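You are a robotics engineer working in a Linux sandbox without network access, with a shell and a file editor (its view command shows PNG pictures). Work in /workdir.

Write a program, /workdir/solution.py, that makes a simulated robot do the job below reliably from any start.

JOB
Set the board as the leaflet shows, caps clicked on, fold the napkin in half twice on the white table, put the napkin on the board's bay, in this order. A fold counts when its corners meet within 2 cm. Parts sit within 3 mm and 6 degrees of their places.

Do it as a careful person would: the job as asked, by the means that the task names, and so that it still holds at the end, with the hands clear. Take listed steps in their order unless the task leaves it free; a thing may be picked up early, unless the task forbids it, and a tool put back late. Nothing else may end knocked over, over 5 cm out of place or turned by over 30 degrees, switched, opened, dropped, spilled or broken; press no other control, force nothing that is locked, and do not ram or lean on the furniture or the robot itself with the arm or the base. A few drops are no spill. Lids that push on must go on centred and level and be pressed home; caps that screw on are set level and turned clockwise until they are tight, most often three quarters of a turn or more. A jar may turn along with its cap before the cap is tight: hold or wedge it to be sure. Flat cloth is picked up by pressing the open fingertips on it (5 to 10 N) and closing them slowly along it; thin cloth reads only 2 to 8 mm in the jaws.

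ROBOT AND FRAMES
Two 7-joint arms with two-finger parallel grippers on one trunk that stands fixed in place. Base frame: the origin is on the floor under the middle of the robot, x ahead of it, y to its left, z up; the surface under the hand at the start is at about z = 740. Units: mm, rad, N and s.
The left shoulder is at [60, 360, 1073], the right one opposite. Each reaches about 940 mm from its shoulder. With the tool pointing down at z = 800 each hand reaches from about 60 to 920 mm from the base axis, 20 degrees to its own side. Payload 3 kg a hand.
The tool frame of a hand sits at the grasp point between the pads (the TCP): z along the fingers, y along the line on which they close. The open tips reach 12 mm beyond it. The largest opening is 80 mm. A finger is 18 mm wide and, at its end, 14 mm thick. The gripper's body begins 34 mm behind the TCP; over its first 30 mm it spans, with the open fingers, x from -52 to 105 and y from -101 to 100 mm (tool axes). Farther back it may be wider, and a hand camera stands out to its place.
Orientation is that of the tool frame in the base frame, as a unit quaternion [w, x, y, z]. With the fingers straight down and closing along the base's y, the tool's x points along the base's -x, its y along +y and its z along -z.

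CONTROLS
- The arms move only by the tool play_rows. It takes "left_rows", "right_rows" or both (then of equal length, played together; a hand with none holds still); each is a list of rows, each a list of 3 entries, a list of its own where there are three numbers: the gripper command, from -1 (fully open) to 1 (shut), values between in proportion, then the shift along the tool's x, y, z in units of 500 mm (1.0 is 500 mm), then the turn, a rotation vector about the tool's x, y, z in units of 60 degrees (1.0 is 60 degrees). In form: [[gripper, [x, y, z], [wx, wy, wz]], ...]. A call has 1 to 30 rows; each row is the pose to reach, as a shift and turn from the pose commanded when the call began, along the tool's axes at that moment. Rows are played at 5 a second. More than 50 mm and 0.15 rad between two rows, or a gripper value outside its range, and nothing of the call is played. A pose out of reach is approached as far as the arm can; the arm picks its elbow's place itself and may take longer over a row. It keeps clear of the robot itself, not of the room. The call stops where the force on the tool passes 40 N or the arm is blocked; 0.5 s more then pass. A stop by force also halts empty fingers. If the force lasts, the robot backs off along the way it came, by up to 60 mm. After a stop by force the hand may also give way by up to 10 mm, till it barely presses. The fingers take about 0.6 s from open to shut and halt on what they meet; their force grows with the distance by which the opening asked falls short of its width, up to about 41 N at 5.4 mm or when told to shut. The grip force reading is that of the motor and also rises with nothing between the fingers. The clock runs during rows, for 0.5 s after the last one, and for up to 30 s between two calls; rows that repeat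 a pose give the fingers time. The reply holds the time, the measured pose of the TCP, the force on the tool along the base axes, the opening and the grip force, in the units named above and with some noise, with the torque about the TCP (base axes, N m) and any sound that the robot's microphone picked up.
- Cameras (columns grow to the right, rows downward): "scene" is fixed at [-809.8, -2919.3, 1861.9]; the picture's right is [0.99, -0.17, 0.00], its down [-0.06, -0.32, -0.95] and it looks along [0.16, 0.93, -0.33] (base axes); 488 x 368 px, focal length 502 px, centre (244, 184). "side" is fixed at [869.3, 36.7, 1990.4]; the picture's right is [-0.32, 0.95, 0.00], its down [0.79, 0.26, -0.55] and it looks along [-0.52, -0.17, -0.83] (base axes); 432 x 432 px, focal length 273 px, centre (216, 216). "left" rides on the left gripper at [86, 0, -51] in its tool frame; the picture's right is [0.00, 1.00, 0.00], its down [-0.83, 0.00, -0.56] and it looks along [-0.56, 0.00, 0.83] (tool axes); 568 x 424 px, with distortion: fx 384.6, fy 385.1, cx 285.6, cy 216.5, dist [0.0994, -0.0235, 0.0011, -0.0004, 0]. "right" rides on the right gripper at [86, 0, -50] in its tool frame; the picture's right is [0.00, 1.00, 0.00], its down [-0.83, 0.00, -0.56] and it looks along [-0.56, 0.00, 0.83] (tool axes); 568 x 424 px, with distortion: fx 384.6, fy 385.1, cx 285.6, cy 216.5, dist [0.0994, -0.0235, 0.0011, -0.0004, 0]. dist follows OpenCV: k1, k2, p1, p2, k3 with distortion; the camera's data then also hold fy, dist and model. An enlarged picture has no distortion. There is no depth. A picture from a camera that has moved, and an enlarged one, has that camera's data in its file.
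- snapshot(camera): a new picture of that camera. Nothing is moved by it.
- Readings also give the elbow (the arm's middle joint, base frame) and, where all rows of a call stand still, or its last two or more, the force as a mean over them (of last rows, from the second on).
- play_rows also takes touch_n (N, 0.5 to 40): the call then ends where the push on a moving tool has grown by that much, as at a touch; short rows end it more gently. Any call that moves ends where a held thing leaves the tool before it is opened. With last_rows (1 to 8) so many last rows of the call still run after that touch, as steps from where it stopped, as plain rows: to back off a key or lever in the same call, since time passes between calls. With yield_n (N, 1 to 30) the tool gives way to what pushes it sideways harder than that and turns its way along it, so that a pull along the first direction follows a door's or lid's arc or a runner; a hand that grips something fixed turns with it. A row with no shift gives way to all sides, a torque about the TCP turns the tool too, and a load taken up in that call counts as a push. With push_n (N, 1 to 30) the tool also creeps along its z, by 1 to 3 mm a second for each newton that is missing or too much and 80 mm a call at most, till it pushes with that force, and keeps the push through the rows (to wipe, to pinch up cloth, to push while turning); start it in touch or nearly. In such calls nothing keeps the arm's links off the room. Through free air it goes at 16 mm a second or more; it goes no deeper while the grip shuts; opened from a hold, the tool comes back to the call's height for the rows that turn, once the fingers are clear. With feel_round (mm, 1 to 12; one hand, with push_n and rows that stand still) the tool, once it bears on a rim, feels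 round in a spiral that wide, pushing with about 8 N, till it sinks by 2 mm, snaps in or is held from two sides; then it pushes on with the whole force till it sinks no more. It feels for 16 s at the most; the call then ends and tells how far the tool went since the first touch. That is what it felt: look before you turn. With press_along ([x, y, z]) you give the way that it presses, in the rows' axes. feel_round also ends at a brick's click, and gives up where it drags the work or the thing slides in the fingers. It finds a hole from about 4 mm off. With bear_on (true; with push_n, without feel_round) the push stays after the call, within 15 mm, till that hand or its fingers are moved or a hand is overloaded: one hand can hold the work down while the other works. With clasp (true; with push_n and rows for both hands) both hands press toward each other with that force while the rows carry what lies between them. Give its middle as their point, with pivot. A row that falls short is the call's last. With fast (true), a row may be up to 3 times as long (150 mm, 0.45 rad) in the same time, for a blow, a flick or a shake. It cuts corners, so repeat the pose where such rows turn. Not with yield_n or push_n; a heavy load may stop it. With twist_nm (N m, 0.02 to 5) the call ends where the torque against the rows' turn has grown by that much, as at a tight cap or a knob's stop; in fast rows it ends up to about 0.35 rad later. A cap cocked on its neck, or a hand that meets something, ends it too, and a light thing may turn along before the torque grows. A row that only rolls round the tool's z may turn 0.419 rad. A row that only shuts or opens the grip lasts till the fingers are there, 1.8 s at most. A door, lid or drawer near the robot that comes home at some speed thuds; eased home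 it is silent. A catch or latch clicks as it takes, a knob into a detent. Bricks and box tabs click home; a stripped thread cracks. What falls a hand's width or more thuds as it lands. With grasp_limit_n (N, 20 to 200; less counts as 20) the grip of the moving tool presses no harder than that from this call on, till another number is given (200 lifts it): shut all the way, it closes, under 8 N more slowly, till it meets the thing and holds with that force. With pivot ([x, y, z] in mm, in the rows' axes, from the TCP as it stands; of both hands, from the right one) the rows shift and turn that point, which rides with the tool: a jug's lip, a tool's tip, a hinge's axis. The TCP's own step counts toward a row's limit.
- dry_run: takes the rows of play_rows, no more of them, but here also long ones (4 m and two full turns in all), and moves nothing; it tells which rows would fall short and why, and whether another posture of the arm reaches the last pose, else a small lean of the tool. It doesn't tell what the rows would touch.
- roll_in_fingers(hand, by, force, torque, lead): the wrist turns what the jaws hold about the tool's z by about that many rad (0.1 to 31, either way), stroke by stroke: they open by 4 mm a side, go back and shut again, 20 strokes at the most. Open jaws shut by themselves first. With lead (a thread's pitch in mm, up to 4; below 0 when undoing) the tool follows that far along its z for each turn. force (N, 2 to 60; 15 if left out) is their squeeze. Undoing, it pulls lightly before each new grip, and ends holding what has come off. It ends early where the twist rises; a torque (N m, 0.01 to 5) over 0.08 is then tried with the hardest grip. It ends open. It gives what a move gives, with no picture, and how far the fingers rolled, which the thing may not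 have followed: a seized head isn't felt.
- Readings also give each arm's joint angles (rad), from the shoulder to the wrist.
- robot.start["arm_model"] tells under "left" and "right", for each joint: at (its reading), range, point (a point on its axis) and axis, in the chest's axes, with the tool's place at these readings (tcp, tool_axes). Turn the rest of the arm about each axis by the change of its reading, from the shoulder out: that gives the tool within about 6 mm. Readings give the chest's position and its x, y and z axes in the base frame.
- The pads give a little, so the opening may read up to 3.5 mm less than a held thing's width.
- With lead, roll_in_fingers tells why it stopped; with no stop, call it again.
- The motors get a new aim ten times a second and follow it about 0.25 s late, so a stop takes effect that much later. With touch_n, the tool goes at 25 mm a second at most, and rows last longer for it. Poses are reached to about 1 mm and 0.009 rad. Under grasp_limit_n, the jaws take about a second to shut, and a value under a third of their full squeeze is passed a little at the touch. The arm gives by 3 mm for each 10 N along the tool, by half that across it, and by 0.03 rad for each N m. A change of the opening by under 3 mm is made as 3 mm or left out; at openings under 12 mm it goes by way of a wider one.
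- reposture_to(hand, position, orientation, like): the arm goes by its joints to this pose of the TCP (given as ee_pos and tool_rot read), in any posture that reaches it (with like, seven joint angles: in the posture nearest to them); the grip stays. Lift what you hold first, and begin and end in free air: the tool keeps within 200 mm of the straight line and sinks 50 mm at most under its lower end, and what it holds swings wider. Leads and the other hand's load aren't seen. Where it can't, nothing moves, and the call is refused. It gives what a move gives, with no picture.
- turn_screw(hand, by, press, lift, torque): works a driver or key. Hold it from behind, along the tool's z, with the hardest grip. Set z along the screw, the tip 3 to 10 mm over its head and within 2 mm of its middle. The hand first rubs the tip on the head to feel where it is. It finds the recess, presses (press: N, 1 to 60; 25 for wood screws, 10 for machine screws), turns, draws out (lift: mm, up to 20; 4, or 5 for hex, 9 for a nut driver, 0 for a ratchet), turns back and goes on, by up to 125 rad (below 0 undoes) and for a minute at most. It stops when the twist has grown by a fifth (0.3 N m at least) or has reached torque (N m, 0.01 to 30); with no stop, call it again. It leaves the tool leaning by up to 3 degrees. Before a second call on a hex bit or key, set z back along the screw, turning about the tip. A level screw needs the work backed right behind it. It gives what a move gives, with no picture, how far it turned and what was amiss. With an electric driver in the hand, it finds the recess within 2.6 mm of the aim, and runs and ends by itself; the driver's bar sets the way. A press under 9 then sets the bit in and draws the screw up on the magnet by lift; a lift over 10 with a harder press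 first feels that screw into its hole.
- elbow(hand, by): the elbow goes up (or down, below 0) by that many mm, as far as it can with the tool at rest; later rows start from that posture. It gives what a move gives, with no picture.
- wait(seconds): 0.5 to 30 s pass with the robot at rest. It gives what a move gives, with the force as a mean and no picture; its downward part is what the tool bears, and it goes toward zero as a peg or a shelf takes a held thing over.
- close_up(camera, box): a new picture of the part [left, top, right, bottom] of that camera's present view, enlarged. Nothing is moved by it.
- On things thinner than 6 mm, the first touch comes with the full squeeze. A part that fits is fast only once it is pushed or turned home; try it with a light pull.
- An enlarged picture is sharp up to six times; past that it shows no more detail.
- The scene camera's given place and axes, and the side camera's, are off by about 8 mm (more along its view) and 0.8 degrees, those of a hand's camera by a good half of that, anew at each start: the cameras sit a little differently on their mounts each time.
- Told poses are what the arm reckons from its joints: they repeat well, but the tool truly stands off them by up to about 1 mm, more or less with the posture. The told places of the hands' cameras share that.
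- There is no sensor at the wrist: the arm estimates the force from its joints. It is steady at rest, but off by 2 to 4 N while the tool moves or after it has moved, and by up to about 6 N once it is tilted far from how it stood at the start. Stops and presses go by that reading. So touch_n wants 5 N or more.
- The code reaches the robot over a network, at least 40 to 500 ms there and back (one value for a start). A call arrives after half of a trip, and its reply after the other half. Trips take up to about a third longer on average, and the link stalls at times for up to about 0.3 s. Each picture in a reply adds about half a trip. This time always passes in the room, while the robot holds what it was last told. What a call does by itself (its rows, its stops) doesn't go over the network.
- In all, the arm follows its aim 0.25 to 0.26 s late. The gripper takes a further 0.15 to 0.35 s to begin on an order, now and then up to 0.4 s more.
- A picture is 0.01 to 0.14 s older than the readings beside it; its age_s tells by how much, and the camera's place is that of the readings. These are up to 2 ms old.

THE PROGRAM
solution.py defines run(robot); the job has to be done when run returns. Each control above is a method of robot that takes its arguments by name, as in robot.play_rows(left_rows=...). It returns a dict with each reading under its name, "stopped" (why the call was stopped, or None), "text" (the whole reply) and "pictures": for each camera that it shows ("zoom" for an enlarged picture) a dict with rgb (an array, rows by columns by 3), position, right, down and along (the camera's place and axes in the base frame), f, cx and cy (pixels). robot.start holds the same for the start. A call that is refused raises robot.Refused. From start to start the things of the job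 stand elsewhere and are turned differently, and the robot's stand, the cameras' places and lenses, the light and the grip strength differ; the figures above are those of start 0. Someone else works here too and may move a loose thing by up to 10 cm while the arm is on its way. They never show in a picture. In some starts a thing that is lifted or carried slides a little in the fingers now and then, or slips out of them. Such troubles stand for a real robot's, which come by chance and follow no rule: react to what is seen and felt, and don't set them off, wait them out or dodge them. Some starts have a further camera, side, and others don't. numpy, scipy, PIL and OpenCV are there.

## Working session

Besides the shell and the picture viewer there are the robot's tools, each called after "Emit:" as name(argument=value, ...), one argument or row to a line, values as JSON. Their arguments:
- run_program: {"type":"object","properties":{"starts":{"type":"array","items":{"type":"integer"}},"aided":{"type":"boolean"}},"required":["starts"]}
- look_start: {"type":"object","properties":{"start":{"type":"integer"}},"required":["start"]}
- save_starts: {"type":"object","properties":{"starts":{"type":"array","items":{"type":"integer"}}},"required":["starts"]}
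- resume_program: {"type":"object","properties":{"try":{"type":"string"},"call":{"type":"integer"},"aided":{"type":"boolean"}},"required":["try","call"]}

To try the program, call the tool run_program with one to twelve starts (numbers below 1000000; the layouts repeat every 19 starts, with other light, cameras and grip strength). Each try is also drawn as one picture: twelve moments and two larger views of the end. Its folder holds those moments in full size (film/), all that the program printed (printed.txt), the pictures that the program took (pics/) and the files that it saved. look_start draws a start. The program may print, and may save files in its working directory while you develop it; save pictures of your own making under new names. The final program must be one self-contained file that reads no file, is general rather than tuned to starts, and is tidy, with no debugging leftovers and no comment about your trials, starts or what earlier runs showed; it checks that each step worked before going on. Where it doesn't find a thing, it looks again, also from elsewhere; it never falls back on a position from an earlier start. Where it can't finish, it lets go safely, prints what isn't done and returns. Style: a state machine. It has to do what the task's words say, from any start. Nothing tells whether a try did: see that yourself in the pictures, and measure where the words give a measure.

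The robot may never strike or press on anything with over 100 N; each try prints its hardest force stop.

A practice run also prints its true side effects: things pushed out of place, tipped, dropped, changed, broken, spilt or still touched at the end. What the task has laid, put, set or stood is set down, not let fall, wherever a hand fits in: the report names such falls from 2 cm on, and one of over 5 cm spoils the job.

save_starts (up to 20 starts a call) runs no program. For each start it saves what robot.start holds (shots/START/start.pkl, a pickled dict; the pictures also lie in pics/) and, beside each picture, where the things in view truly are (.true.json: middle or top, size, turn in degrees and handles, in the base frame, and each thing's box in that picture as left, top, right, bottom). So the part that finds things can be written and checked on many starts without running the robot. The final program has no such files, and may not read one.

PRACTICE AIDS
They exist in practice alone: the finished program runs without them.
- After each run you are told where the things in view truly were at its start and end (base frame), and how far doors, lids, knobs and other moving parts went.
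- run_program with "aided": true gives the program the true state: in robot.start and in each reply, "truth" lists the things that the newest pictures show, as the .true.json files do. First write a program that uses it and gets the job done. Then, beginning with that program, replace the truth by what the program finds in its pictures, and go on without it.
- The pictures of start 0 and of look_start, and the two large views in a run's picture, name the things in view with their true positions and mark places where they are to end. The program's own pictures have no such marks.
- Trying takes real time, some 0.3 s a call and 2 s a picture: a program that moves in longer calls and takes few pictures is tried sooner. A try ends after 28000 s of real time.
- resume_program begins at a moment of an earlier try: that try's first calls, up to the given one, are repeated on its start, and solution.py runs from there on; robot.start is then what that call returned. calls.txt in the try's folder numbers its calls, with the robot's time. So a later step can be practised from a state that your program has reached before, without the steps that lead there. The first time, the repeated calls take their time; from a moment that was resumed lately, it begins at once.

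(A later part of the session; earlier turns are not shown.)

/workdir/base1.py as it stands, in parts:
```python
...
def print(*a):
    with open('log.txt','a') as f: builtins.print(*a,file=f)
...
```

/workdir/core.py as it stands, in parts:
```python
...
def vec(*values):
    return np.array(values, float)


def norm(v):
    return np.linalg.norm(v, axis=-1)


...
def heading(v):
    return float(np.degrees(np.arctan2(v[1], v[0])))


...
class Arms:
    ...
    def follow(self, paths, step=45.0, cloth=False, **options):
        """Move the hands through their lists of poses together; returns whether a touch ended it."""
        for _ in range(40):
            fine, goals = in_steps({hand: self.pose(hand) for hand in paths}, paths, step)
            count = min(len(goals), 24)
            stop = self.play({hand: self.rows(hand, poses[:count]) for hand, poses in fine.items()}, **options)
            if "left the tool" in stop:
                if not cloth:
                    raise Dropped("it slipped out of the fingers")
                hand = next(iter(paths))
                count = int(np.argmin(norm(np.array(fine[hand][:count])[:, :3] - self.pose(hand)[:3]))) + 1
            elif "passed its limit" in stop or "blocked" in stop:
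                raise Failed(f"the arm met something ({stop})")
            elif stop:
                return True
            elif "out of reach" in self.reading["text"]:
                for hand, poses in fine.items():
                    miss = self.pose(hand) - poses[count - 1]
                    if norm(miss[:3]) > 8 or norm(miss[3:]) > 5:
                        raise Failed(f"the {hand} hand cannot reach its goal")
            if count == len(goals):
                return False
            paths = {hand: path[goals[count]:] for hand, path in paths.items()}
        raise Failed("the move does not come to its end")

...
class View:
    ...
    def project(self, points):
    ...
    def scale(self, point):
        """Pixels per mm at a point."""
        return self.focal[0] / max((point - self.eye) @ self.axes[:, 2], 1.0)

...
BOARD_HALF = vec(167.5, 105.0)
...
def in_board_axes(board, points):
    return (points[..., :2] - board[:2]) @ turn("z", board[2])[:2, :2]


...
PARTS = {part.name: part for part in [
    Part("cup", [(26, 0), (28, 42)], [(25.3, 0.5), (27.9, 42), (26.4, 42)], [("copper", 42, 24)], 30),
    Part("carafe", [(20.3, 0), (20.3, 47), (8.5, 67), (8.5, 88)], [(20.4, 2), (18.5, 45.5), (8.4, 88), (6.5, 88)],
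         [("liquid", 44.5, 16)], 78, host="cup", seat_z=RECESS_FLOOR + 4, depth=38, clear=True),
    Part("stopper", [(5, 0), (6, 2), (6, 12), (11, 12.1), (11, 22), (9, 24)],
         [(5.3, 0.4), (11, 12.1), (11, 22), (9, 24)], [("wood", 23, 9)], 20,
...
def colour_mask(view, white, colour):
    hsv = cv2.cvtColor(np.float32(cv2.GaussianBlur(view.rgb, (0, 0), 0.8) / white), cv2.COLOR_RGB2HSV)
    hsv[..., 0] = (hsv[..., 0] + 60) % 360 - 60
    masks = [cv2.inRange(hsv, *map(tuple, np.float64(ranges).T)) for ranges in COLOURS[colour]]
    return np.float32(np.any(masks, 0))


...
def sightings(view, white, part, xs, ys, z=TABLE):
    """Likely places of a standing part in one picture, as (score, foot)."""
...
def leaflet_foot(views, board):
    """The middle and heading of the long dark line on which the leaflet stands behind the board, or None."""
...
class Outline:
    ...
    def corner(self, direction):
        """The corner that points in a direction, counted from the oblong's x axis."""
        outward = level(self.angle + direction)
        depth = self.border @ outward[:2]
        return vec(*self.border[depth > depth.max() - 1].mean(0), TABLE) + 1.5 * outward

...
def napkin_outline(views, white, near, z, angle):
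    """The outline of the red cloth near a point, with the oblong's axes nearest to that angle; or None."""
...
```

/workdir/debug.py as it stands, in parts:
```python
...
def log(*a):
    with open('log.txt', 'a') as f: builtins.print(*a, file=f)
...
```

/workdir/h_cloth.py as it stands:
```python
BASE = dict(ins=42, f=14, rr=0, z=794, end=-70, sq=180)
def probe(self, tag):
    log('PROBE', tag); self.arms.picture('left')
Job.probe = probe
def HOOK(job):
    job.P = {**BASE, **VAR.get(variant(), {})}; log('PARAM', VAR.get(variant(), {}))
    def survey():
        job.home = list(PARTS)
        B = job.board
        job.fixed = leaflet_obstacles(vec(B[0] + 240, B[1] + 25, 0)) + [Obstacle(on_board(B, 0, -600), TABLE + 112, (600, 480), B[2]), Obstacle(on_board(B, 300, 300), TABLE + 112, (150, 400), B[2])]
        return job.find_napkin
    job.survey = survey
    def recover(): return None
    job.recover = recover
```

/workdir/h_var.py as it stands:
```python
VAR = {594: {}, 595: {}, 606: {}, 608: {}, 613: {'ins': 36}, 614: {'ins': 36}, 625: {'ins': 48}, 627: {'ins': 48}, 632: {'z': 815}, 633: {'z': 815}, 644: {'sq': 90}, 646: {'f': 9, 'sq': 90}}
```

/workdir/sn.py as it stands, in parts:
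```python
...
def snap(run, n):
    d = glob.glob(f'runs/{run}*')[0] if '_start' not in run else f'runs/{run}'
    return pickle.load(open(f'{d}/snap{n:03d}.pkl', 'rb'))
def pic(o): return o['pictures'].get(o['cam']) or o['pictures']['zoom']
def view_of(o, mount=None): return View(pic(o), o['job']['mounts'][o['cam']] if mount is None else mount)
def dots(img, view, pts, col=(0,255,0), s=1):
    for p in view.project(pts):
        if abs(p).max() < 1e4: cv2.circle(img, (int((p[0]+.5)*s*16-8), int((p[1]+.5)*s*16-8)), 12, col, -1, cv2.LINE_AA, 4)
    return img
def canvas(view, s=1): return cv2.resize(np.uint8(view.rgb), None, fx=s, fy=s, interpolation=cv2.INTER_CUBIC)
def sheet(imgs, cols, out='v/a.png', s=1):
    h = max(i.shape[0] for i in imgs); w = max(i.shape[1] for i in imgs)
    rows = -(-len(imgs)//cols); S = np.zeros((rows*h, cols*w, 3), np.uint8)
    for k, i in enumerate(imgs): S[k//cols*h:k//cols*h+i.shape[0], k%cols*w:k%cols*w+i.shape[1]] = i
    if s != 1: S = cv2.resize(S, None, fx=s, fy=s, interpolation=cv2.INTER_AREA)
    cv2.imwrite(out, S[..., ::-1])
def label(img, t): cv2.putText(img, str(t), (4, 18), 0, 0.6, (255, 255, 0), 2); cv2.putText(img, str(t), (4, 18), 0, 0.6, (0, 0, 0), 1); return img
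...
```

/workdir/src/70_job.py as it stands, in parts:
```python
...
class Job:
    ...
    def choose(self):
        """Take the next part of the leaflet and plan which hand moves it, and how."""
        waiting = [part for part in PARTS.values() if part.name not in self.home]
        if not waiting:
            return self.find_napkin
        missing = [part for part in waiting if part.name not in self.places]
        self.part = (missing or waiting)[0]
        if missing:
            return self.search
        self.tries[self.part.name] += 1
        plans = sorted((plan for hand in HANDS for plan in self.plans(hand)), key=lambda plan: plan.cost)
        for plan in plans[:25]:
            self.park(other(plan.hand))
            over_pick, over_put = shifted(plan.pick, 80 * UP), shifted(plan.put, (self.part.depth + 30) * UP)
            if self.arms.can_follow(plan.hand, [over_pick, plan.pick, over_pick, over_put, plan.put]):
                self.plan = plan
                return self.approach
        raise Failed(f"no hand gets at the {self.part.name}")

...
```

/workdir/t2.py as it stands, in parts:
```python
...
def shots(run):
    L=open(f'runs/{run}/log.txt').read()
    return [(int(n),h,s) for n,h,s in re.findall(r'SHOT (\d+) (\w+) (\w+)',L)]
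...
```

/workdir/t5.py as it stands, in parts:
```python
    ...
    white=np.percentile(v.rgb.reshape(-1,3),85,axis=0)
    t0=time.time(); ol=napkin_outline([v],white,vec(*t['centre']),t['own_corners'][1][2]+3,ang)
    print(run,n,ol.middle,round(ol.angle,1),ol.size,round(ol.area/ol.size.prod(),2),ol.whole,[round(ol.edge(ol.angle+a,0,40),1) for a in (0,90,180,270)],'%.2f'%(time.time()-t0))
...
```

```bash
cd /workdir && cat > cs.py <<'E'
# cloth summary: python cs.py RUN [-v]
import sys,glob,re,numpy as np
for d in sorted(glob.glob('runs/'+sys.argv[1]+'*')):
    out=[]; last=None; par=''
    for l in open(d+'/log.txt'):
        if l.startswith('PARAM'): par=l[6:].strip()
        elif l.startswith('  SHOT') and '[[' in l:
            C=np.array(eval(l[l.index('[['):l.index(']]')+2])); st=l.split()[3]
            sp=max(np.linalg.norm(a-b) for a in C for b in C)
            if sp>300: continue
            if 'first' in st or 'end' in st and sp>200: sp=max(np.linalg.norm(C[0]-C[3]),np.linalg.norm(C[1]-C[2]))
            out.append('%s:%d'%(st[-9:],sp)+(str((C-C[2])[[0,1,3],:2].tolist()).replace(' ','') if '-v' in sys.argv else ''))
        elif l.startswith('NOTE pinch'): out.append('w='+(l.split()[-1] if 'corner' not in l and 'middle' not in l else l.split(']')[1].split()[0] if 'corner' in l else l[l.index('['):].strip().replace(' ','')))
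        elif l.startswith('FAIL'): out.append(l[:70].strip())
        elif 'STOP' in l: out.append('!'+('L' if 'left the' in l else l[l.index('STOP'):][:40].strip()))
    print(d[-4:],par,' '.join(out))
E
python cs.py 036 -v
```

```text
t594 {} w=[5.3,2.0] irst_fold:35[[14,278],[31,18],[14,260]] w=3.6 cond_fold:36[[31,15],[31,19],[27,19]] rn_napkin:35[[-32,14],[-34,11],[-32,8]] w=3.6 _into_bay:38[[-36,14],[-34,13],[-32,10]] re_napkin:42[[-39,16],[-32,18],[-30,14]] re_napkin:94[[-93,14],[-27,16],[-41,17]]
t595 {} w=[2.0,2.0] irst_fold:33[[13,276],[10,32],[12,260]] w=3.9 cond_fold:41[[-9,-3],[6,31],[-12,-6]] rn_napkin:39[[6,0],[-26,-16],[11,-2]] w=3.9 _into_bay:39[[4,2],[-26,-17],[10,-1]] re_napkin:42[[4,3],[-32,8],[10,2]] re_napkin:23[[-3,9],[-19,1],[4,7]]
t606 {} w=[2.0,2.0] irst_fold:3[[-2,260],[-3,0],[-4,260]] w=5.8 cond_fold:6[[-6,-2],[-4,0],[-4,-5]] rn_napkin:7[[-1,1],[2,-3],[6,2]] w=3.7 _into_bay:8[[-3,1],[3,-3],[5,2]] re_napkin:13[[-8,0],[-3,-1],[5,2]] re_napkin:55[[-50,1],[5,-3],[-21,9]]
t608 {} w=[7.3,5.0] irst_fold:11[[15,267],[9,7],[13,260]] !L w=10.3 cond_fold:143[[29,141],[9,7],[-14,4]] FAIL check_second_fold Failed('the second fold is not true')
t613 {'ins': 36} w=[1.9,2.1] irst_fold:31[[14,277],[27,17],[14,260]] w=4.0 cond_fold:30[[21,10],[27,15],[17,13]] rn_napkin:30[[-24,10],[-29,10],[-22,5]] w=11.2 _into_bay:42[[-42,1],[-29,6],[-36,-4]] re_napkin:55[[-55,6],[-28,12],[-41,0]] re_napkin:78[[-78,4],[-27,12],[-49,0]]
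t614 {'ins': 36} w=[6.8,2.2] irst_fold:25[[17,277],[9,22],[14,259]] FAIL check_first_fold Failed('the first fold is not true')
t625 {'ins': 48} w=[2.2,2.2] irst_fold:5[[-3,260],[-5,-1],[-6,260]] w=5.5 cond_fold:8[[-1,4],[-5,0],[-4,-2]] rn_napkin:10[[-4,-1],[4,-4],[4,-2]] w=4.6 _into_bay:12[[-5,-2],[4,-4],[4,-2]] re_napkin:13[[-12,-4],[-2,2],[1,-5]] re_napkin:39[[-39,1],[-1,1],[-9,-1]]
t627 {'ins': 48} w=[5.5,6.3] !L irst_fold:6[[2,260],[-2,-1],[-4,260]] w=6.3 cond_fold:13[[-1,2],[-2,0],[-8,-6]] rn_napkin:14[[-3,-1],[2,-1],[9,-1]] w=3.0 _into_bay:20[[-13,-7],[4,0],[5,-3]] re_napkin:17[[-8,-6],[1,7],[8,-2]] re_napkin:40[[-37,-3],[2,6],[1,0]]
t632 {'z': 815} w=[1.9,1.9] irst_fold:5[[-2,259],[-5,-2],[-4,258]] w=5.7 cond_fold:7[[-1,4],[-4,0],[-2,-3]] rn_napkin:9[[-6,-2],[3,-3],[3,1]] w=3.5 _into_bay:10[[-7,-1],[3,-2],[3,2]] re_napkin:15[[-9,-1],[0,6],[5,4]] re_napkin:55[[-54,-1],[1,5],[-8,7]]
t633 {'z': 815} w=[6.8,6.5] !L irst_fold:228[[-130,189],[5,11],[95,226]] FAIL check_first_fold Failed('the first fold is not true')
t644 {'sq': 90} w=[1.9,1.9] irst_fold:5[[-3,259],[-5,-1],[-5,259]] w=5.4 !L cond_fold:8[[-7,4],[-6,0],[-3,-1]] rn_napkin:5[[-1,-5],[4,-4],[2,-1]] w=3.2 _into_bay:9[[-3,-7],[5,-3],[2,-3]] re_napkin:7[[-4,-3],[3,-2],[0,-3]] re_napkin:45[[29,7],[-13,-10],[9,1]]
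t646 {'f': 9, 'sq': 90} w=[2.1,2.4] irst_fold:5[[-2,260],[-5,-1],[-6,260]] w=5.6 cond_fold:6[[-1,1],[-5,0],[-5,-4]] rn_napkin:9[[-2,-1],[4,-4],[7,-2]] w=11.9 _into_bay:15[[-9,1],[4,-2],[6,-1]] re_napkin:19[[-12,2],[0,5],[7,2]] re_napkin:28[[16,7],[-6,2],[22,1]]
```

```bash
cd /workdir && cat > t6.py <<'E'
# vision vs truth of flat napkin, and the pinch log
from sn import *
import re
for d in sorted(glob.glob('runs/'+sys.argv[1]+'*')):
    L=open(d+'/log.txt').read().split('\n')
    n=[l for l in L if l.startswith('NOTE find_napkin')][0]; s=[l for l in L if 'SHOT' in l and 'find_napkin' in l][-1]
    C=np.array(eval(s[s.index('[['):]))[:,:2]; c=C.mean(0)
    o=snap(d[5:],int(s.split()[1])); C=np.array([t for t in o['truth'] if t['name']=='napkin'][0]['own_corners'])[:,:2]; c=C.mean(0)
    e=C[2]+C[3]-C[0]-C[1]; v=[float(x) for x in re.findall(r'-?[\d.]+',n[n.index('['):])]
    print(d[-3:],'err',np.array(v[:2])-c,'ang %.2f'%(v[3]-heading(e)),v[4:],[l for l in L if l.startswith('NOTE pinch_middle')][0][22:])
    i=[k for k,l in enumerate(L) if l.startswith('STATE first_fold')][0]
    for l in L[i-3:i-1]: print('     ',re.sub(r"T=\[.*?\]|\{.*?\}","",l)[:200])
E
python t6.py 036; grep -E "grip\[" runs/028_start475/log.txt runs/028_start481/log.txt -h | head -2;  grep -E "grip\[" runs/028_start481/log.txt -h | head -2
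```

```text
594 err [ 5.  -4.5] ang 0.11 [270.85, 265.94, 0.92]  [5.3, 2.0]
        t=94.8 [4]  r [536.5, -3.8, 753.6] F=[1.1, -2.7, 11.6]  w=54.1 gf=0.3 l [503.2, 225.1, 753.9] F=[-0.9, 1.4, 8.0]  w=54.1 gf=0.5
        t=100.6 [2]  r [536.9, -3.0, 753.8] F=[1.6, 0.0, 8.4]  w=5.3 gf=4.7 l [503.5, 224.7, 754.1] F=[1.3, -1.0, 3.8]  w=2.0 gf=43.2
595 err [ 4.5 -4.1] ang 0.04 [270.73, 265.67, 0.92]  [2.0, 2.0]
        t=102.4 [4]  r [514.9, -20.9, 753.5] F=[-1.6, -1.9, 10.4]  w=54.0 gf=0.1 l [534.7, 209.2, 753.4] F=[-1.9, 0.5, 9.5]  w=54.0 gf=0.1
        t=105.4 [2]  r [516.5, -20.2, 753.4] F=[1.8, -1.1, 9.6]  w=2.0 gf=44.0 l [534.9, 209.1, 753.6] F=[-0.9, -0.5, 10.8]  w=2.0 gf=40.0
606 err [ 3.4 -2.5] ang 0.01 [271.78, 266.8, 0.92]  [2.0, 2.0]
        t=109.0 [4]  r [473.8, -49.0, 753.8] F=[-1.3, -0.3, 10.1]  w=54.1 gf=0.1 l [452.8, 181.8, 753.6] F=[-1.9, 2.1, 9.5]  w=54.1 gf=0.0
        t=112.2 [2]  r [473.8, -48.8, 753.8] F=[-0.8, 0.0, 8.7]  w=2.0 gf=37.9 l [453.5, 181.3, 753.7] F=[-2.9, 1.2, 12.1]  w=2.0 gf=38.6
608 err [ 3.6 -5.2] ang 0.39 [269.81, 267.58, 0.92]  [7.3, 5.0]
        t=117.8 [4]  r [478.6, -13.0, 753.6] F=[-3.0, -2.4, 12.1]  w=54.0 gf=0.2 l [483.9, 218.0, 753.0] F=[-1.3, -0.4, 13.2]  w=54.0 gf=0.2
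        t=124.0 [2]  r [478.7, -12.5, 753.8] F=[-1.1, 0.6, 8.9]  w=7.3 gf=9.2 l [483.7, 218.0, 753.1] F=[-1.5, -1.7, 9.4]  w=5.0 gf=3.8
613 err [ 4.9 -5.5] ang 0.14 [270.22, 265.88, 0.92]  [1.9, 2.1]
        t=112.6 [4]  r [536.1, -4.5, 753.4] F=[-1.5, -0.3, 10.4]  w=54.0 gf=0.4 l [503.4, 224.1, 754.1] F=[-2.8, 1.8, 9.6]  w=54.0 gf=0.0
        t=115.5 [2]  r [536.9, -4.0, 753.5] F=[2.6, 1.6, 7.9]  w=1.9 gf=33.9 l [503.6, 223.8, 754.0] F=[-3.8, -0.8, 15.9]  w=2.1 gf=28.3
614 err [ 3.9 -5.2] ang -0.17 [271.24, 265.7, 0.92]  [6.8, 2.2]
        t=98.5 [4]  r [515.0, -21.9, 754.5] F=[-1.6, -0.8, 9.7]  w=54.0 gf=0.1 l [534.4, 208.5, 753.7] F=[-2.0, 1.0, 10.8]  w=54.0 gf=0.1
        t=104.3 [2]  r [515.9, -21.4, 754.4] F=[-1.2, -0.8, 11.2]  w=6.8 gf=3.7 l [533.9, 207.9, 753.7] F=[-2.2, -1.8, 9.1]  w=2.2 gf=27.5
625 err [ 2.6 -2. ] ang -0.24 [271.12, 266.09, 0.92]  [2.2, 2.2]
        t=98.1 [4]  r [472.7, -48.7, 753.3] F=[-2.0, -1.5, 10.7]  w=54.0 gf=0.0 l [452.6, 181.8, 753.3] F=[0.0, -0.2, 4.6]  w=54.0 gf=0.0
        t=103.9 [2]  r [472.7, -48.7, 753.4] F=[-2.1, 0.5, 9.1]  w=2.2 gf=26.8 l [453.3, 181.7, 753.4] F=[-3.6, 1.3, 13.6]  w=2.2 gf=28.2
627 err [ 3.4 -3.5] ang -0.05 [271.52, 266.28, 0.92]  [5.5, 6.3]
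        t=113.7 [4]  r [477.6, -11.4, 753.6] F=[-3.2, -0.4, 9.8]  w=54.0 gf=0.0 l [483.9, 219.9, 753.5] F=[0.4, -0.3, 6.5]  w=54.0 gf=0.0
        t=119.8 [2]  r [477.5, -11.1, 753.6] F=[-2.4, 0.9, 9.7]  w=5.5 gf=4.0 l [483.4, 220.1, 753.6] F=[-2.7, 0.4, 8.8]  w=6.3 gf=3.0
632 err [ 3.4 -3. ] ang 0.08 [271.37, 266.15, 0.92]  [1.9, 1.9]
        t=97.6 [4]  r [535.2, -2.0, 752.6] F=[-4.3, -1.0, 11.1]  w=54.0 gf=0.4 l [500.6, 226.2, 753.4] F=[1.4, 1.3, 9.1]  w=54.0 gf=0.4
        t=100.6 [2]  r [535.3, -2.2, 752.7] F=[-4.7, -0.1, 9.6]  w=1.9 gf=33.9 l [501.3, 225.8, 753.3] F=[1.0, 0.2, 6.5]  w=1.9 gf=34.1
633 err [ 2.4 -4.1] ang -0.17 [271.24, 266.56, 0.92]  [6.8, 6.5]
        t=98.8 [4]  r [513.2, -21.4, 753.9] F=[-3.0, -1.9, 10.5]  w=54.0 gf=0.0 l [532.6, 210.3, 753.6] F=[-2.2, 0.2, 8.7]  w=54.0 gf=0.1
        t=104.7 [2]  r [512.9, -20.8, 754.0] F=[-4.1, 0.9, 9.8]  w=6.8 gf=5.1 l [532.7, 209.6, 753.4] F=[-1.3, 0.6, 10.2]  w=6.5 gf=3.9
644 err [ 2.8 -4.5] ang 0.03 [272.56, 266.67, 0.91]  [1.9, 1.9]
        t=95.5 [4]  r [473.9, -51.4, 753.1] F=[-2.2, 0.1, 9.9]  w=54.1 gf=0.3 l [452.1, 179.5, 753.5] F=[-0.5, 0.2, 7.9]  w=54.1 gf=0.1
        t=98.8 [2]  r [473.8, -51.1, 753.1] F=[-3.6, 1.7, 10.4]  w=1.9 gf=36.7 l [452.1, 179.8, 753.6] F=[1.3, 0.7, 2.8]  w=1.9 gf=37.3
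646 err [ 3.7 -4.3] ang -0.26 [272.16, 266.92, 0.92]  [2.1, 2.4]
        t=96.2 [4]  r [477.8, -12.4, 754.1] F=[0.7, -0.4, 8.8]  w=53.9 gf=0.1 l [484.8, 218.3, 753.4] F=[0.4, -0.4, 6.0]  w=53.9 gf=0.1
        t=102.0 [2]  r [477.5, -12.3, 754.1] F=[-2.0, -1.3, 11.6]  w=2.1 gf=37.6 l [484.7, 218.1, 753.4] F=[-2.9, 1.2, 9.6]  w=2.4 gf=11.5
grip[54, 54, 54, 54] t=8.1 r=17  r [474.5, -8.5, 753.6] F=[-3.5, -1.2, 10.7] w=54.1 gf=0.1 l [480.5, 223.6, 753.4] F=[2.0, 2.6, 8.2] w=54.1 gf=0.0
grip[0, 0] t=10.9 r=28  r [474.9, -8.1, 753.5] F=[-1.3, 1.1, 9.9] w=2.0 gf=38.3 l [480.3, 222.8, 753.3] F=[1.5, 0.5, 5.4] w=2.0 gf=38.2
grip[54, 54, 54, 54] t=8.0 r=16  r [510.8, -17.1, 753.6] F=[-1.4, -1.2, 11.8] w=53.9 gf=0.1 l [530.5, 213.2, 753.3] F=[0.4, 2.1, 9.1] w=54.1 gf=0.1
grip[0, 0] t=13.8 r=39  r [510.6, -16.9, 753.6] F=[-1.1, 1.5, 9.6] w=2.3 gf=9.5 l [530.4, 212.8, 753.3] F=[-1.5, 0.0, 8.2] w=2.0 gf=36.0
```

```bash
cd /workdir && python - <<'E'
from sn import *
ims=[]
for s in (606,625,627,632,644,646,595,613):
    L=[l for l in open(f'runs/036_start{s}/log.txt') if 'SHOT' in l]
    k=[l for l in L if ('square' if s not in (595,613) else 'first_fold') in l][0]
    ims.append(label(pic(snap(f'036_start{s}',int(k.split()[1])))['rgb'].copy(),s))
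sheet(ims,4,s=0.62)
E
```

```text
(no output)
```

View /workdir/v/a.png

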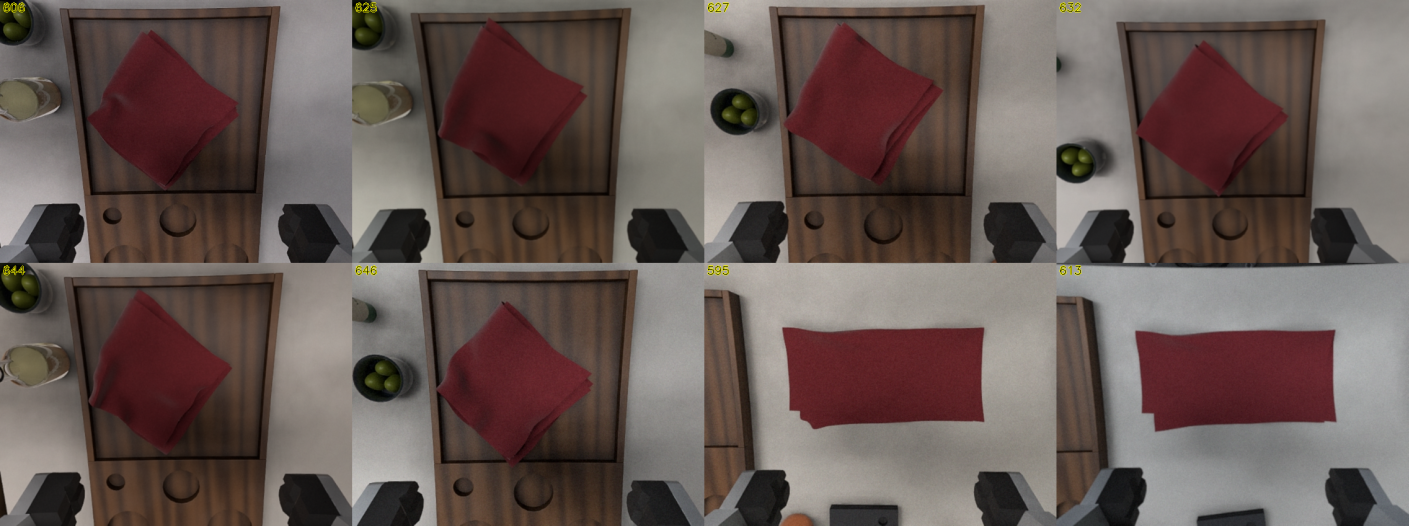

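```bash
cd /workdir && cat > t7.py <<'E'
from sn import *
ims=[]
for d in sorted(glob.glob('runs/036*')):
    L=open(d+'/log.txt').read().split('\n'); s=[l for l in L if 'SHOT' in l and 'find_napkin' in l][-1]
    o=snap(d[5:],int(s.split()[1])); v=view_of(o); t=[t for t in o['truth'] if t['name']=='napkin'][0]; C=np.array(t['own_corners'])
    ol=napkin_outline([v],o['job']['whites']['left'],C.mean(0),741,0)
    K=np.array([ol.corner(a) for a in (135,225,315,45)])
    m=cv2.moments(np.float32(ol.border)); cen=vec(m['m10'],m['m01'])/m['m00']
    print(d[-3:],(K-C)[:,:2].round(1).tolist(),'mean',(K-C).mean(0)[:2],'centroid',cen-C.mean(0)[:2],'truthcentre',vec(*t['centre'])[:2]-C.mean(0)[:2], 'board',o['job']['board'])
    im=canvas(v); dots(im,v,np.c_[ol.border[::8],np.full(len(ol.border[::8]),741)]); dots(im,v,C,(0,0,255)); ims.append(im)
sheet(ims[:2],2,s=1.1)
E
python t7.py
```

```text
594 [[2.1, -1.7], [1.4, -1.1], [0.9, 0.2], [0.4, -2.8]] mean [ 1.2 -1.4] centroid [ 5.6 -3.5] truthcentre [ 5.  -1.8] board [ 565.8 -160.     0.2]
595 [[1.9, -0.7], [3.1, 0.3], [1.1, 0.7], [0.3, -0.9]] mean [ 1.6 -0.1] centroid [ 5.8 -3.3] truthcentre [ 3.5 -2.5] board [ 566.1 -209.     0.1]
606 [[0.8, 0.5], [-0.4, 1.4], [-1.3, 1.3], [-1.1, 1.1]] mean [-0.5  1.1] centroid [ 4.2 -1.4] truthcentre [ 3.8 -2.2] board [ 514.3 -209.    -0. ]
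608 [[0.8, -2.8], [0.2, -1.8], [-0.2, -0.8], [-1.2, -2.2]] mean [-0.1 -1.9] centroid [ 3.9 -4.6] truthcentre [ 3.5 -2.5] board [ 515.4 -161.     0. ]
613 [[2.1, -2.7], [1.4, -2.1], [-0.1, -1.1], [0.6, -3.4]] mean [ 1.  -2.3] centroid [ 5.6 -4.3] truthcentre [ 5.  -1.8] board [ 564.8 -161.2   -0. ]
614 [[1.5, -2.1], [1.7, -1.1], [0.1, -0.3], [-0.1, -3.0]] mean [ 0.8 -1.6] centroid [ 4.7 -4.4] truthcentre [ 3.5 -2.5] board [ 566.8 -210.5    0.1]
625 [[0.9, 1.2], [-1.0, 1.9], [-1.9, 1.6], [-1.1, 1.1]] mean [-0.8  1.4] centroid [ 3.7 -1. ] truthcentre [ 3.8 -2.2] board [ 513.8 -209.4   -0.1]
627 [[2.2, -0.2], [0.7, 0.8], [-0.2, 1.2], [-0.6, -0.7]] mean [0.5 0.3] centroid [ 4.7 -2.7] truthcentre [ 3.5 -2.5] board [ 515.  -158.7    0.1]
632 [[0.1, 0.3], [0.4, -0.1], [-0.1, 1.9], [-0.4, -1.4]] mean [-0.   0.2] centroid [ 4.4 -1.8] truthcentre [ 5.  -1.8] board [ 564.  -159.5    0. ]
633 [[0.3, -0.1], [1.1, 0.5], [-1.5, 0.6], [-1.1, -0.3]] mean [-0.3  0.2] centroid [ 3.7 -3.1] truthcentre [ 3.5 -3.5] board [ 564.4 -209.2   -0.1]
644 [[-0.2, -1.8], [-0.4, -1.6], [-0.9, -0.4], [-1.1, -0.9]] mean [-0.6 -1.2] centroid [ 4.  -3.4] truthcentre [ 3.8 -2.2] board [ 513.8 -212.     0.1]
646 [[0.8, -0.8], [0.8, -1.2], [-0.2, 0.2], [0.2, -1.8]] mean [ 0.4 -0.9] centroid [ 4.4 -3.5] truthcentre [ 3.5 -2.5] board [ 516.3 -160.9   -0.1]
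```

View /workdir/v/a.png

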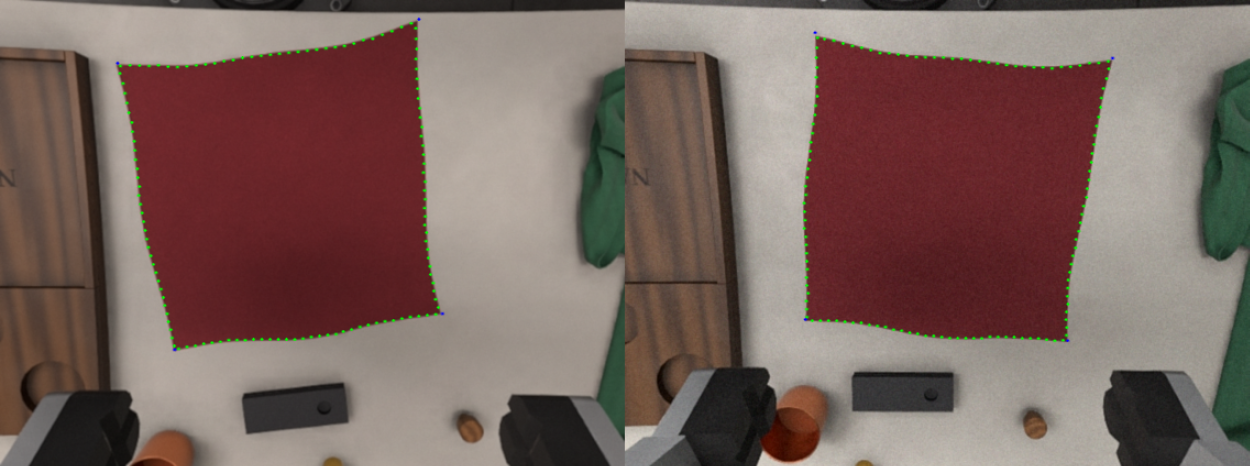

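```bash
cd /workdir
for st in approach grasp inspect; do echo $st; for p in cup carafe stopper glass dish atomiser cap; do echo -n "$p: "; grep -h "NOTE $st $p" runs/035*/log.txt runs/034*/log.txt | awk '{printf "%s ", $NF}'; echo; done; done; grep -c "SHOT.*survey" runs/035*/log.txt; grep -h "NOTE {" runs/035*/log.txt | sed 's/.*} //' ; tail -3 runs/033_start583/printed.txt; ls runs/033_start583 | grep -v snap
```

```text
approach
cup: 0.59 0.56 0.57 0.64 0.56 0.61 0.63 
carafe: 0.48 0.41 0.45 0.49 0.45 0.47 
stopper: 0.46 0.37 0.33 0.47 0.49 0.47 0.46 
glass: 0.52 0.58 0.54 0.51 0.58 
dish: 0.64 0.64 0.65 0.67 0.62 
atomiser: 0.51 0.49 0.45 0.5 0.49 
cap: 0.29 0.39 0.44 0.55 0.4 0.38 
grasp
cup: 0.59 0.53 0.56 0.63 0.56 0.6 0.58 
carafe: 0.46 0.38 0.44 0.51 0.44 0.41 
stopper: 0.49 0.35 0.3 0.48 0.52 0.46 
glass: 0.51 0.41 0.49 0.51 0.51 
dish: 0.6 0.6 0.58 0.65 0.56 
atomiser: 0.44 0.48 0.47 0.46 0.48 
cap: 0.25 0.39 0.51 0.51 0.42 0.39 
inspect
cup: 0.56 0.58 0.53 0.56 0.57 0.6 0.59 
carafe: 0.46 0.44 0.43 0.46 0.45 0.48 
stopper: 0.51 0.5 0.51 0.5 0.42 0.43 0.51 0.51 0.5 0.48 0.48 
glass: 0.56 0.6 0.58 0.6 0.62 
dish: 0.47 0.46 0.46 0.52 0.47 
atomiser: 0.39 0.41 0.46 0.38 0.39 
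cap: 0.4 0.37 0.4 0.41 0.58 0.47 0.45 0.44 0.42 
runs/035_start577/log.txt:6
runs/035_start583/log.txt:13
runs/035_start586/log.txt:13
runs/035_start587/log.txt:6
runs/035_start590/log.txt:6
runs/035_start591/log.txt:6
[([840.0, -199.0], [99, 235], -4), ([489.0, 378.0], [184.0, 53.0], 2), ([604.0, 89.0], [18.0, 50.0], 13), ([246.0, 252.0], [132.0, 11.0], 90)]
[([935.0, -160.0], [99, 235], 2), ([590.0, 376.0], [54.0, 185.0], 90), ([712.0, 57.0], [50.0, 18.0], 90), ([347.0, 302.0], [128.0, 11.0], 90)]
[([758.0, -386.0], [99, 235], -4), ([487.0, 426.0], [53.0, 184.0], 90), ([245.0, 324.0], [155.0, 10.0], 90)]
[([905.0, -191.0], [99, 235], -1), ([538.0, 379.0], [184.0, 53.0], 2), ([661.0, 58.0], [50.0, 18.0], 90), ([297.0, 195.0], [188.0, 12.0], 90)]
[([930.0, -107.0], [99, 235], -8), ([589.0, 479.0], [184.0, 53.0], 1), ([712.0, 156.0], [50.0, 18.0], 90), ([346.0, 269.0], [220.0, 11.0], 90)]
[([928.0, -186.0], [99, 235], 1), ([591.0, 377.0], [184.0, 53.0], 2), ([713.0, 55.0], [50.0, 18.0], 90), ([348.0, 233.0], [135.0, 12.0], 90), ([347.0, 18.0], [70.0, 11.0], 90)]
carry: it slipped out of the fingers
calls.txt
film
film.png
log.txt
pics
printed.txt
solution.py
```

```bash
cd /workdir && cat > t8.py <<'E'
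# survey offline: per part best score/err after first round
from sn import *
import time
FULL = {'cup': 'copper cup', 'carafe': 'small carafe', 'stopper': 'carafe stopper', 'glass': 'small martini glass', 'dish': 'olive dish', 'atomiser': 'vermouth atomiser', 'cap': 'atomiser cap'}
for d in sorted(glob.glob('runs/'+sys.argv[1]+'*')):
    ns=[int(l.split()[1]) for l in open(d+'/log.txt') if 'SHOT' in l and 'survey' in l][:6]
    os_=[snap(d[5:],n) for n in ns]; T={t['name']:t for o in os_ for t in o['truth']}; B=os_[0]['job']['board']
    xs,ys=B[0] + np.arange(-230, 400, 1.5), B[1] + np.arange(-300, 640, 1.5); out=[]
    for name,part in PARTS.items():
        f=[(s,norm(foot[:2]-T[FULL[name]]['centre'][:2])) for o in os_ for s,foot in sightings(view_of(o),o['job']['whites'][o['cam']],part,xs,ys) if (abs(in_board_axes(B, foot)) > BOARD_HALF + 5).any()]
        out.append('%s %.2f/%.2f'%(name[:4],max([s for s,e in f if e<8],default=0),max([s for s,e in f if e>=8],default=0)))
    views=[view_of(o) for o in os_]; lf=leaflet_foot(views,B); L=T.get('leaflet')
    print(d[-3:],*out,'leaf',lf, L and (L['centre'][:2],L.get('turn_deg',L.get('turn'))), 'holder',T['small holder']['centre'][:2])
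E
python t8.py 035
```

```text
577 cup 0.60/0.00 cara 0.38/0.00 stop 0.49/0.19 glas 0.21/0.03 dish 0.62/0.00 atom 0.32/0.00 cap 0.33/0.34 leaf [ 744.6 -192.9   -3.8] ([841.0, -189.0], None) holder [603.0, 88.0]
583 cup 0.57/0.02 cara 0.36/0.00 stop 0.48/0.20 glas 0.23/0.04 dish 0.64/0.00 atom 0.00/0.00 cap 0.67/0.16 leaf [ 839.4 -162.6    1.5] ([933.0, -162.0], None) holder [710.0, 54.0]
586 cup 0.38/0.20 cara 0.36/0.00 stop 0.50/0.21 glas 0.24/0.03 dish 0.67/0.09 atom 0.00/0.00 cap 0.67/0.24 leaf [ 678.6 -116.2   -2.2] ([768.0, -132.0], None) holder [610.0, 104.0]
587 cup 0.48/0.15 cara 0.38/0.00 stop 0.50/0.21 glas 0.22/0.03 dish 0.59/0.00 atom 0.29/0.00 cap 0.54/0.37 leaf [ 808.9 -189.3   -0.8] ([904.0, -194.0], None) holder [660.0, 54.0]
590 cup 0.59/0.21 cara 0.38/0.08 stop 0.49/0.19 glas 0.26/0.05 dish 0.66/0.00 atom 0.38/0.00 cap 0.68/0.40 leaf [835.1 -94.5  -7.5] ([941.0, -18.0], None) holder [710.0, 154.0]
591 cup 0.57/0.17 cara 0.42/0.09 stop 0.47/0.24 glas 0.20/0.03 dish 0.58/0.00 atom 0.31/0.00 cap 0.54/0.41 leaf [ 832.  -187.3    0.8] ([926.0, -186.0], None) holder [710.0, 54.0]
```

```bash
cd /workdir && cat > t9.py <<'E'
from sn import *
ims=[]
for r,n,col in (('035_start586',16,'black'),('035_start586',17,'black'),('035_start583',13,'green'),('035_start586',13,'green')):
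    o=snap(r,n); v=view_of(o); m=colour_mask(v,o['job']['whites'][o['cam']],col); im=canvas(v); im2=im.copy(); im2[m>0]=(0,255,255)
    if col=='green': im2[colour_mask(v,o['job']['whites'][o['cam']],'gold')>0]=(255,0,255)
    ims+=[im,im2]; print(o['job']['whites'][o['cam']])
sheet(ims,4,s=0.7)
E
python t9.py
```

```text
[159.  156.6 148.2]
[159.  156.6 148.2]
[164.2 163.5 161.3]
[183.1 169.6 158. ]
```

View /workdir/v/a.png

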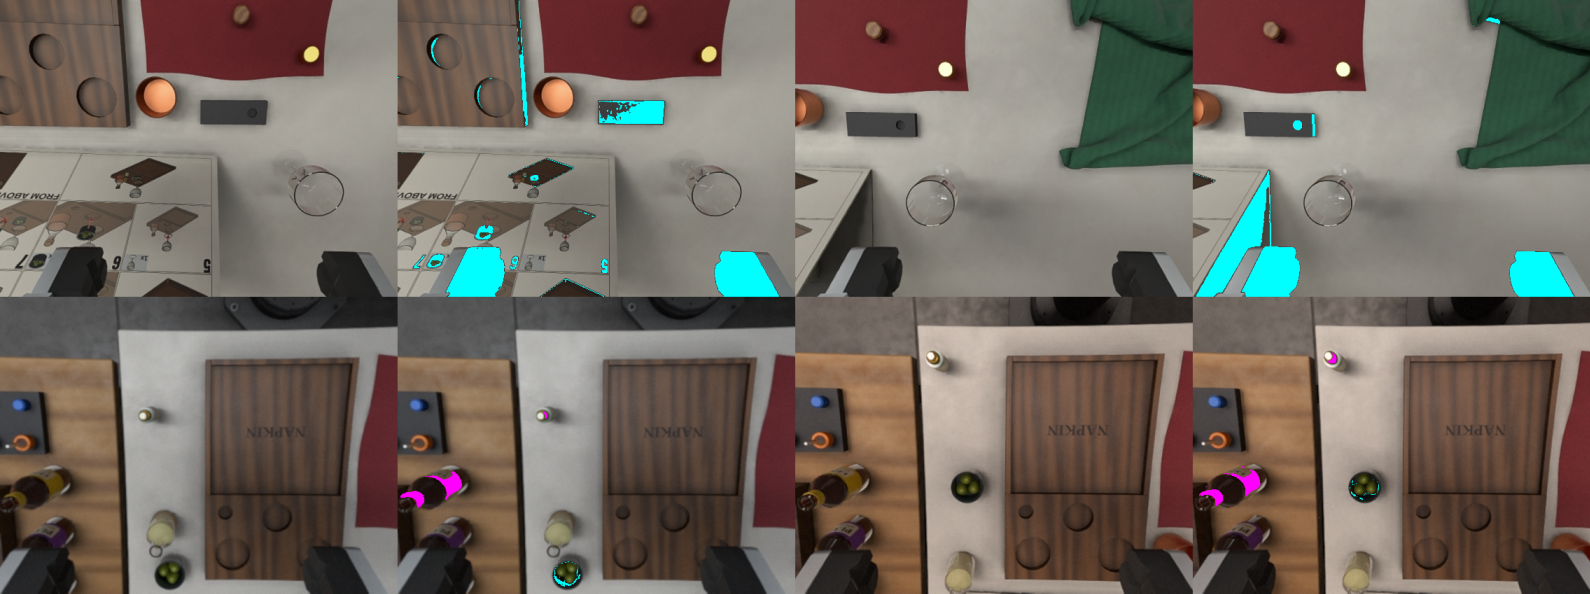

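```bash
cd /workdir && grep "SHOT" runs/035_start577/log.txt | tail -9; cat > t10.py <<'E'
from sn import *
ims=[]
def crop(r,n,name,half=45):
    o=snap(r,n); v=view_of(o); t=[t for t in o['truth'] if t['name']==name][0]; c=vec(*t['centre']); u,w=v.project(c); k=half*v.scale(c)
    M=np.float32([[110/k,0,110-u*110/k],[0,110/k,110-w*110/k]]); return label(cv2.warpAffine(np.uint8(v.rgb),M,(220,220),flags=cv2.INTER_CUBIC),f"{n} {t.get('tilt')}")
if __name__=='__main__':
  for r in ('035_start577','035_start587','035_start590'):
    ns=[int(l.split()[1]) for l in open(f'runs/{r}/log.txt') if 'SHOT' in l][-(8 if '577' in r else 5):]
    for n in ns:
        try: ims.append(crop(r,n,'atomiser cap',30))
        except Exception as e: pass
  sheet(ims,6)
E
python t10.py
```

```text
  SHOT 43 right inspect [524.0, -284.0, 791.0] tilt 0
  SHOT 44 right approach [588.0, 165.0, 750.0] tilt 88
  SHOT 45 right grasp [588.0, 165.0, 750.0] tilt 88
  SHOT 46 right align [524.0, -282.0, 863.0] tilt 84
  SHOT 47 right align [525.0, -283.0, 863.0] tilt 84
  SHOT 48 right align [527.0, -283.0, 869.0] tilt 80
  SHOT 49 right inspect [543.0, -269.0, 774.0] tilt 180
  SHOT 50 right search [543.0, -269.0, 774.0] tilt 180
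  SHOT 51 right search [543.0, -269.0, 774.0] tilt 180
```

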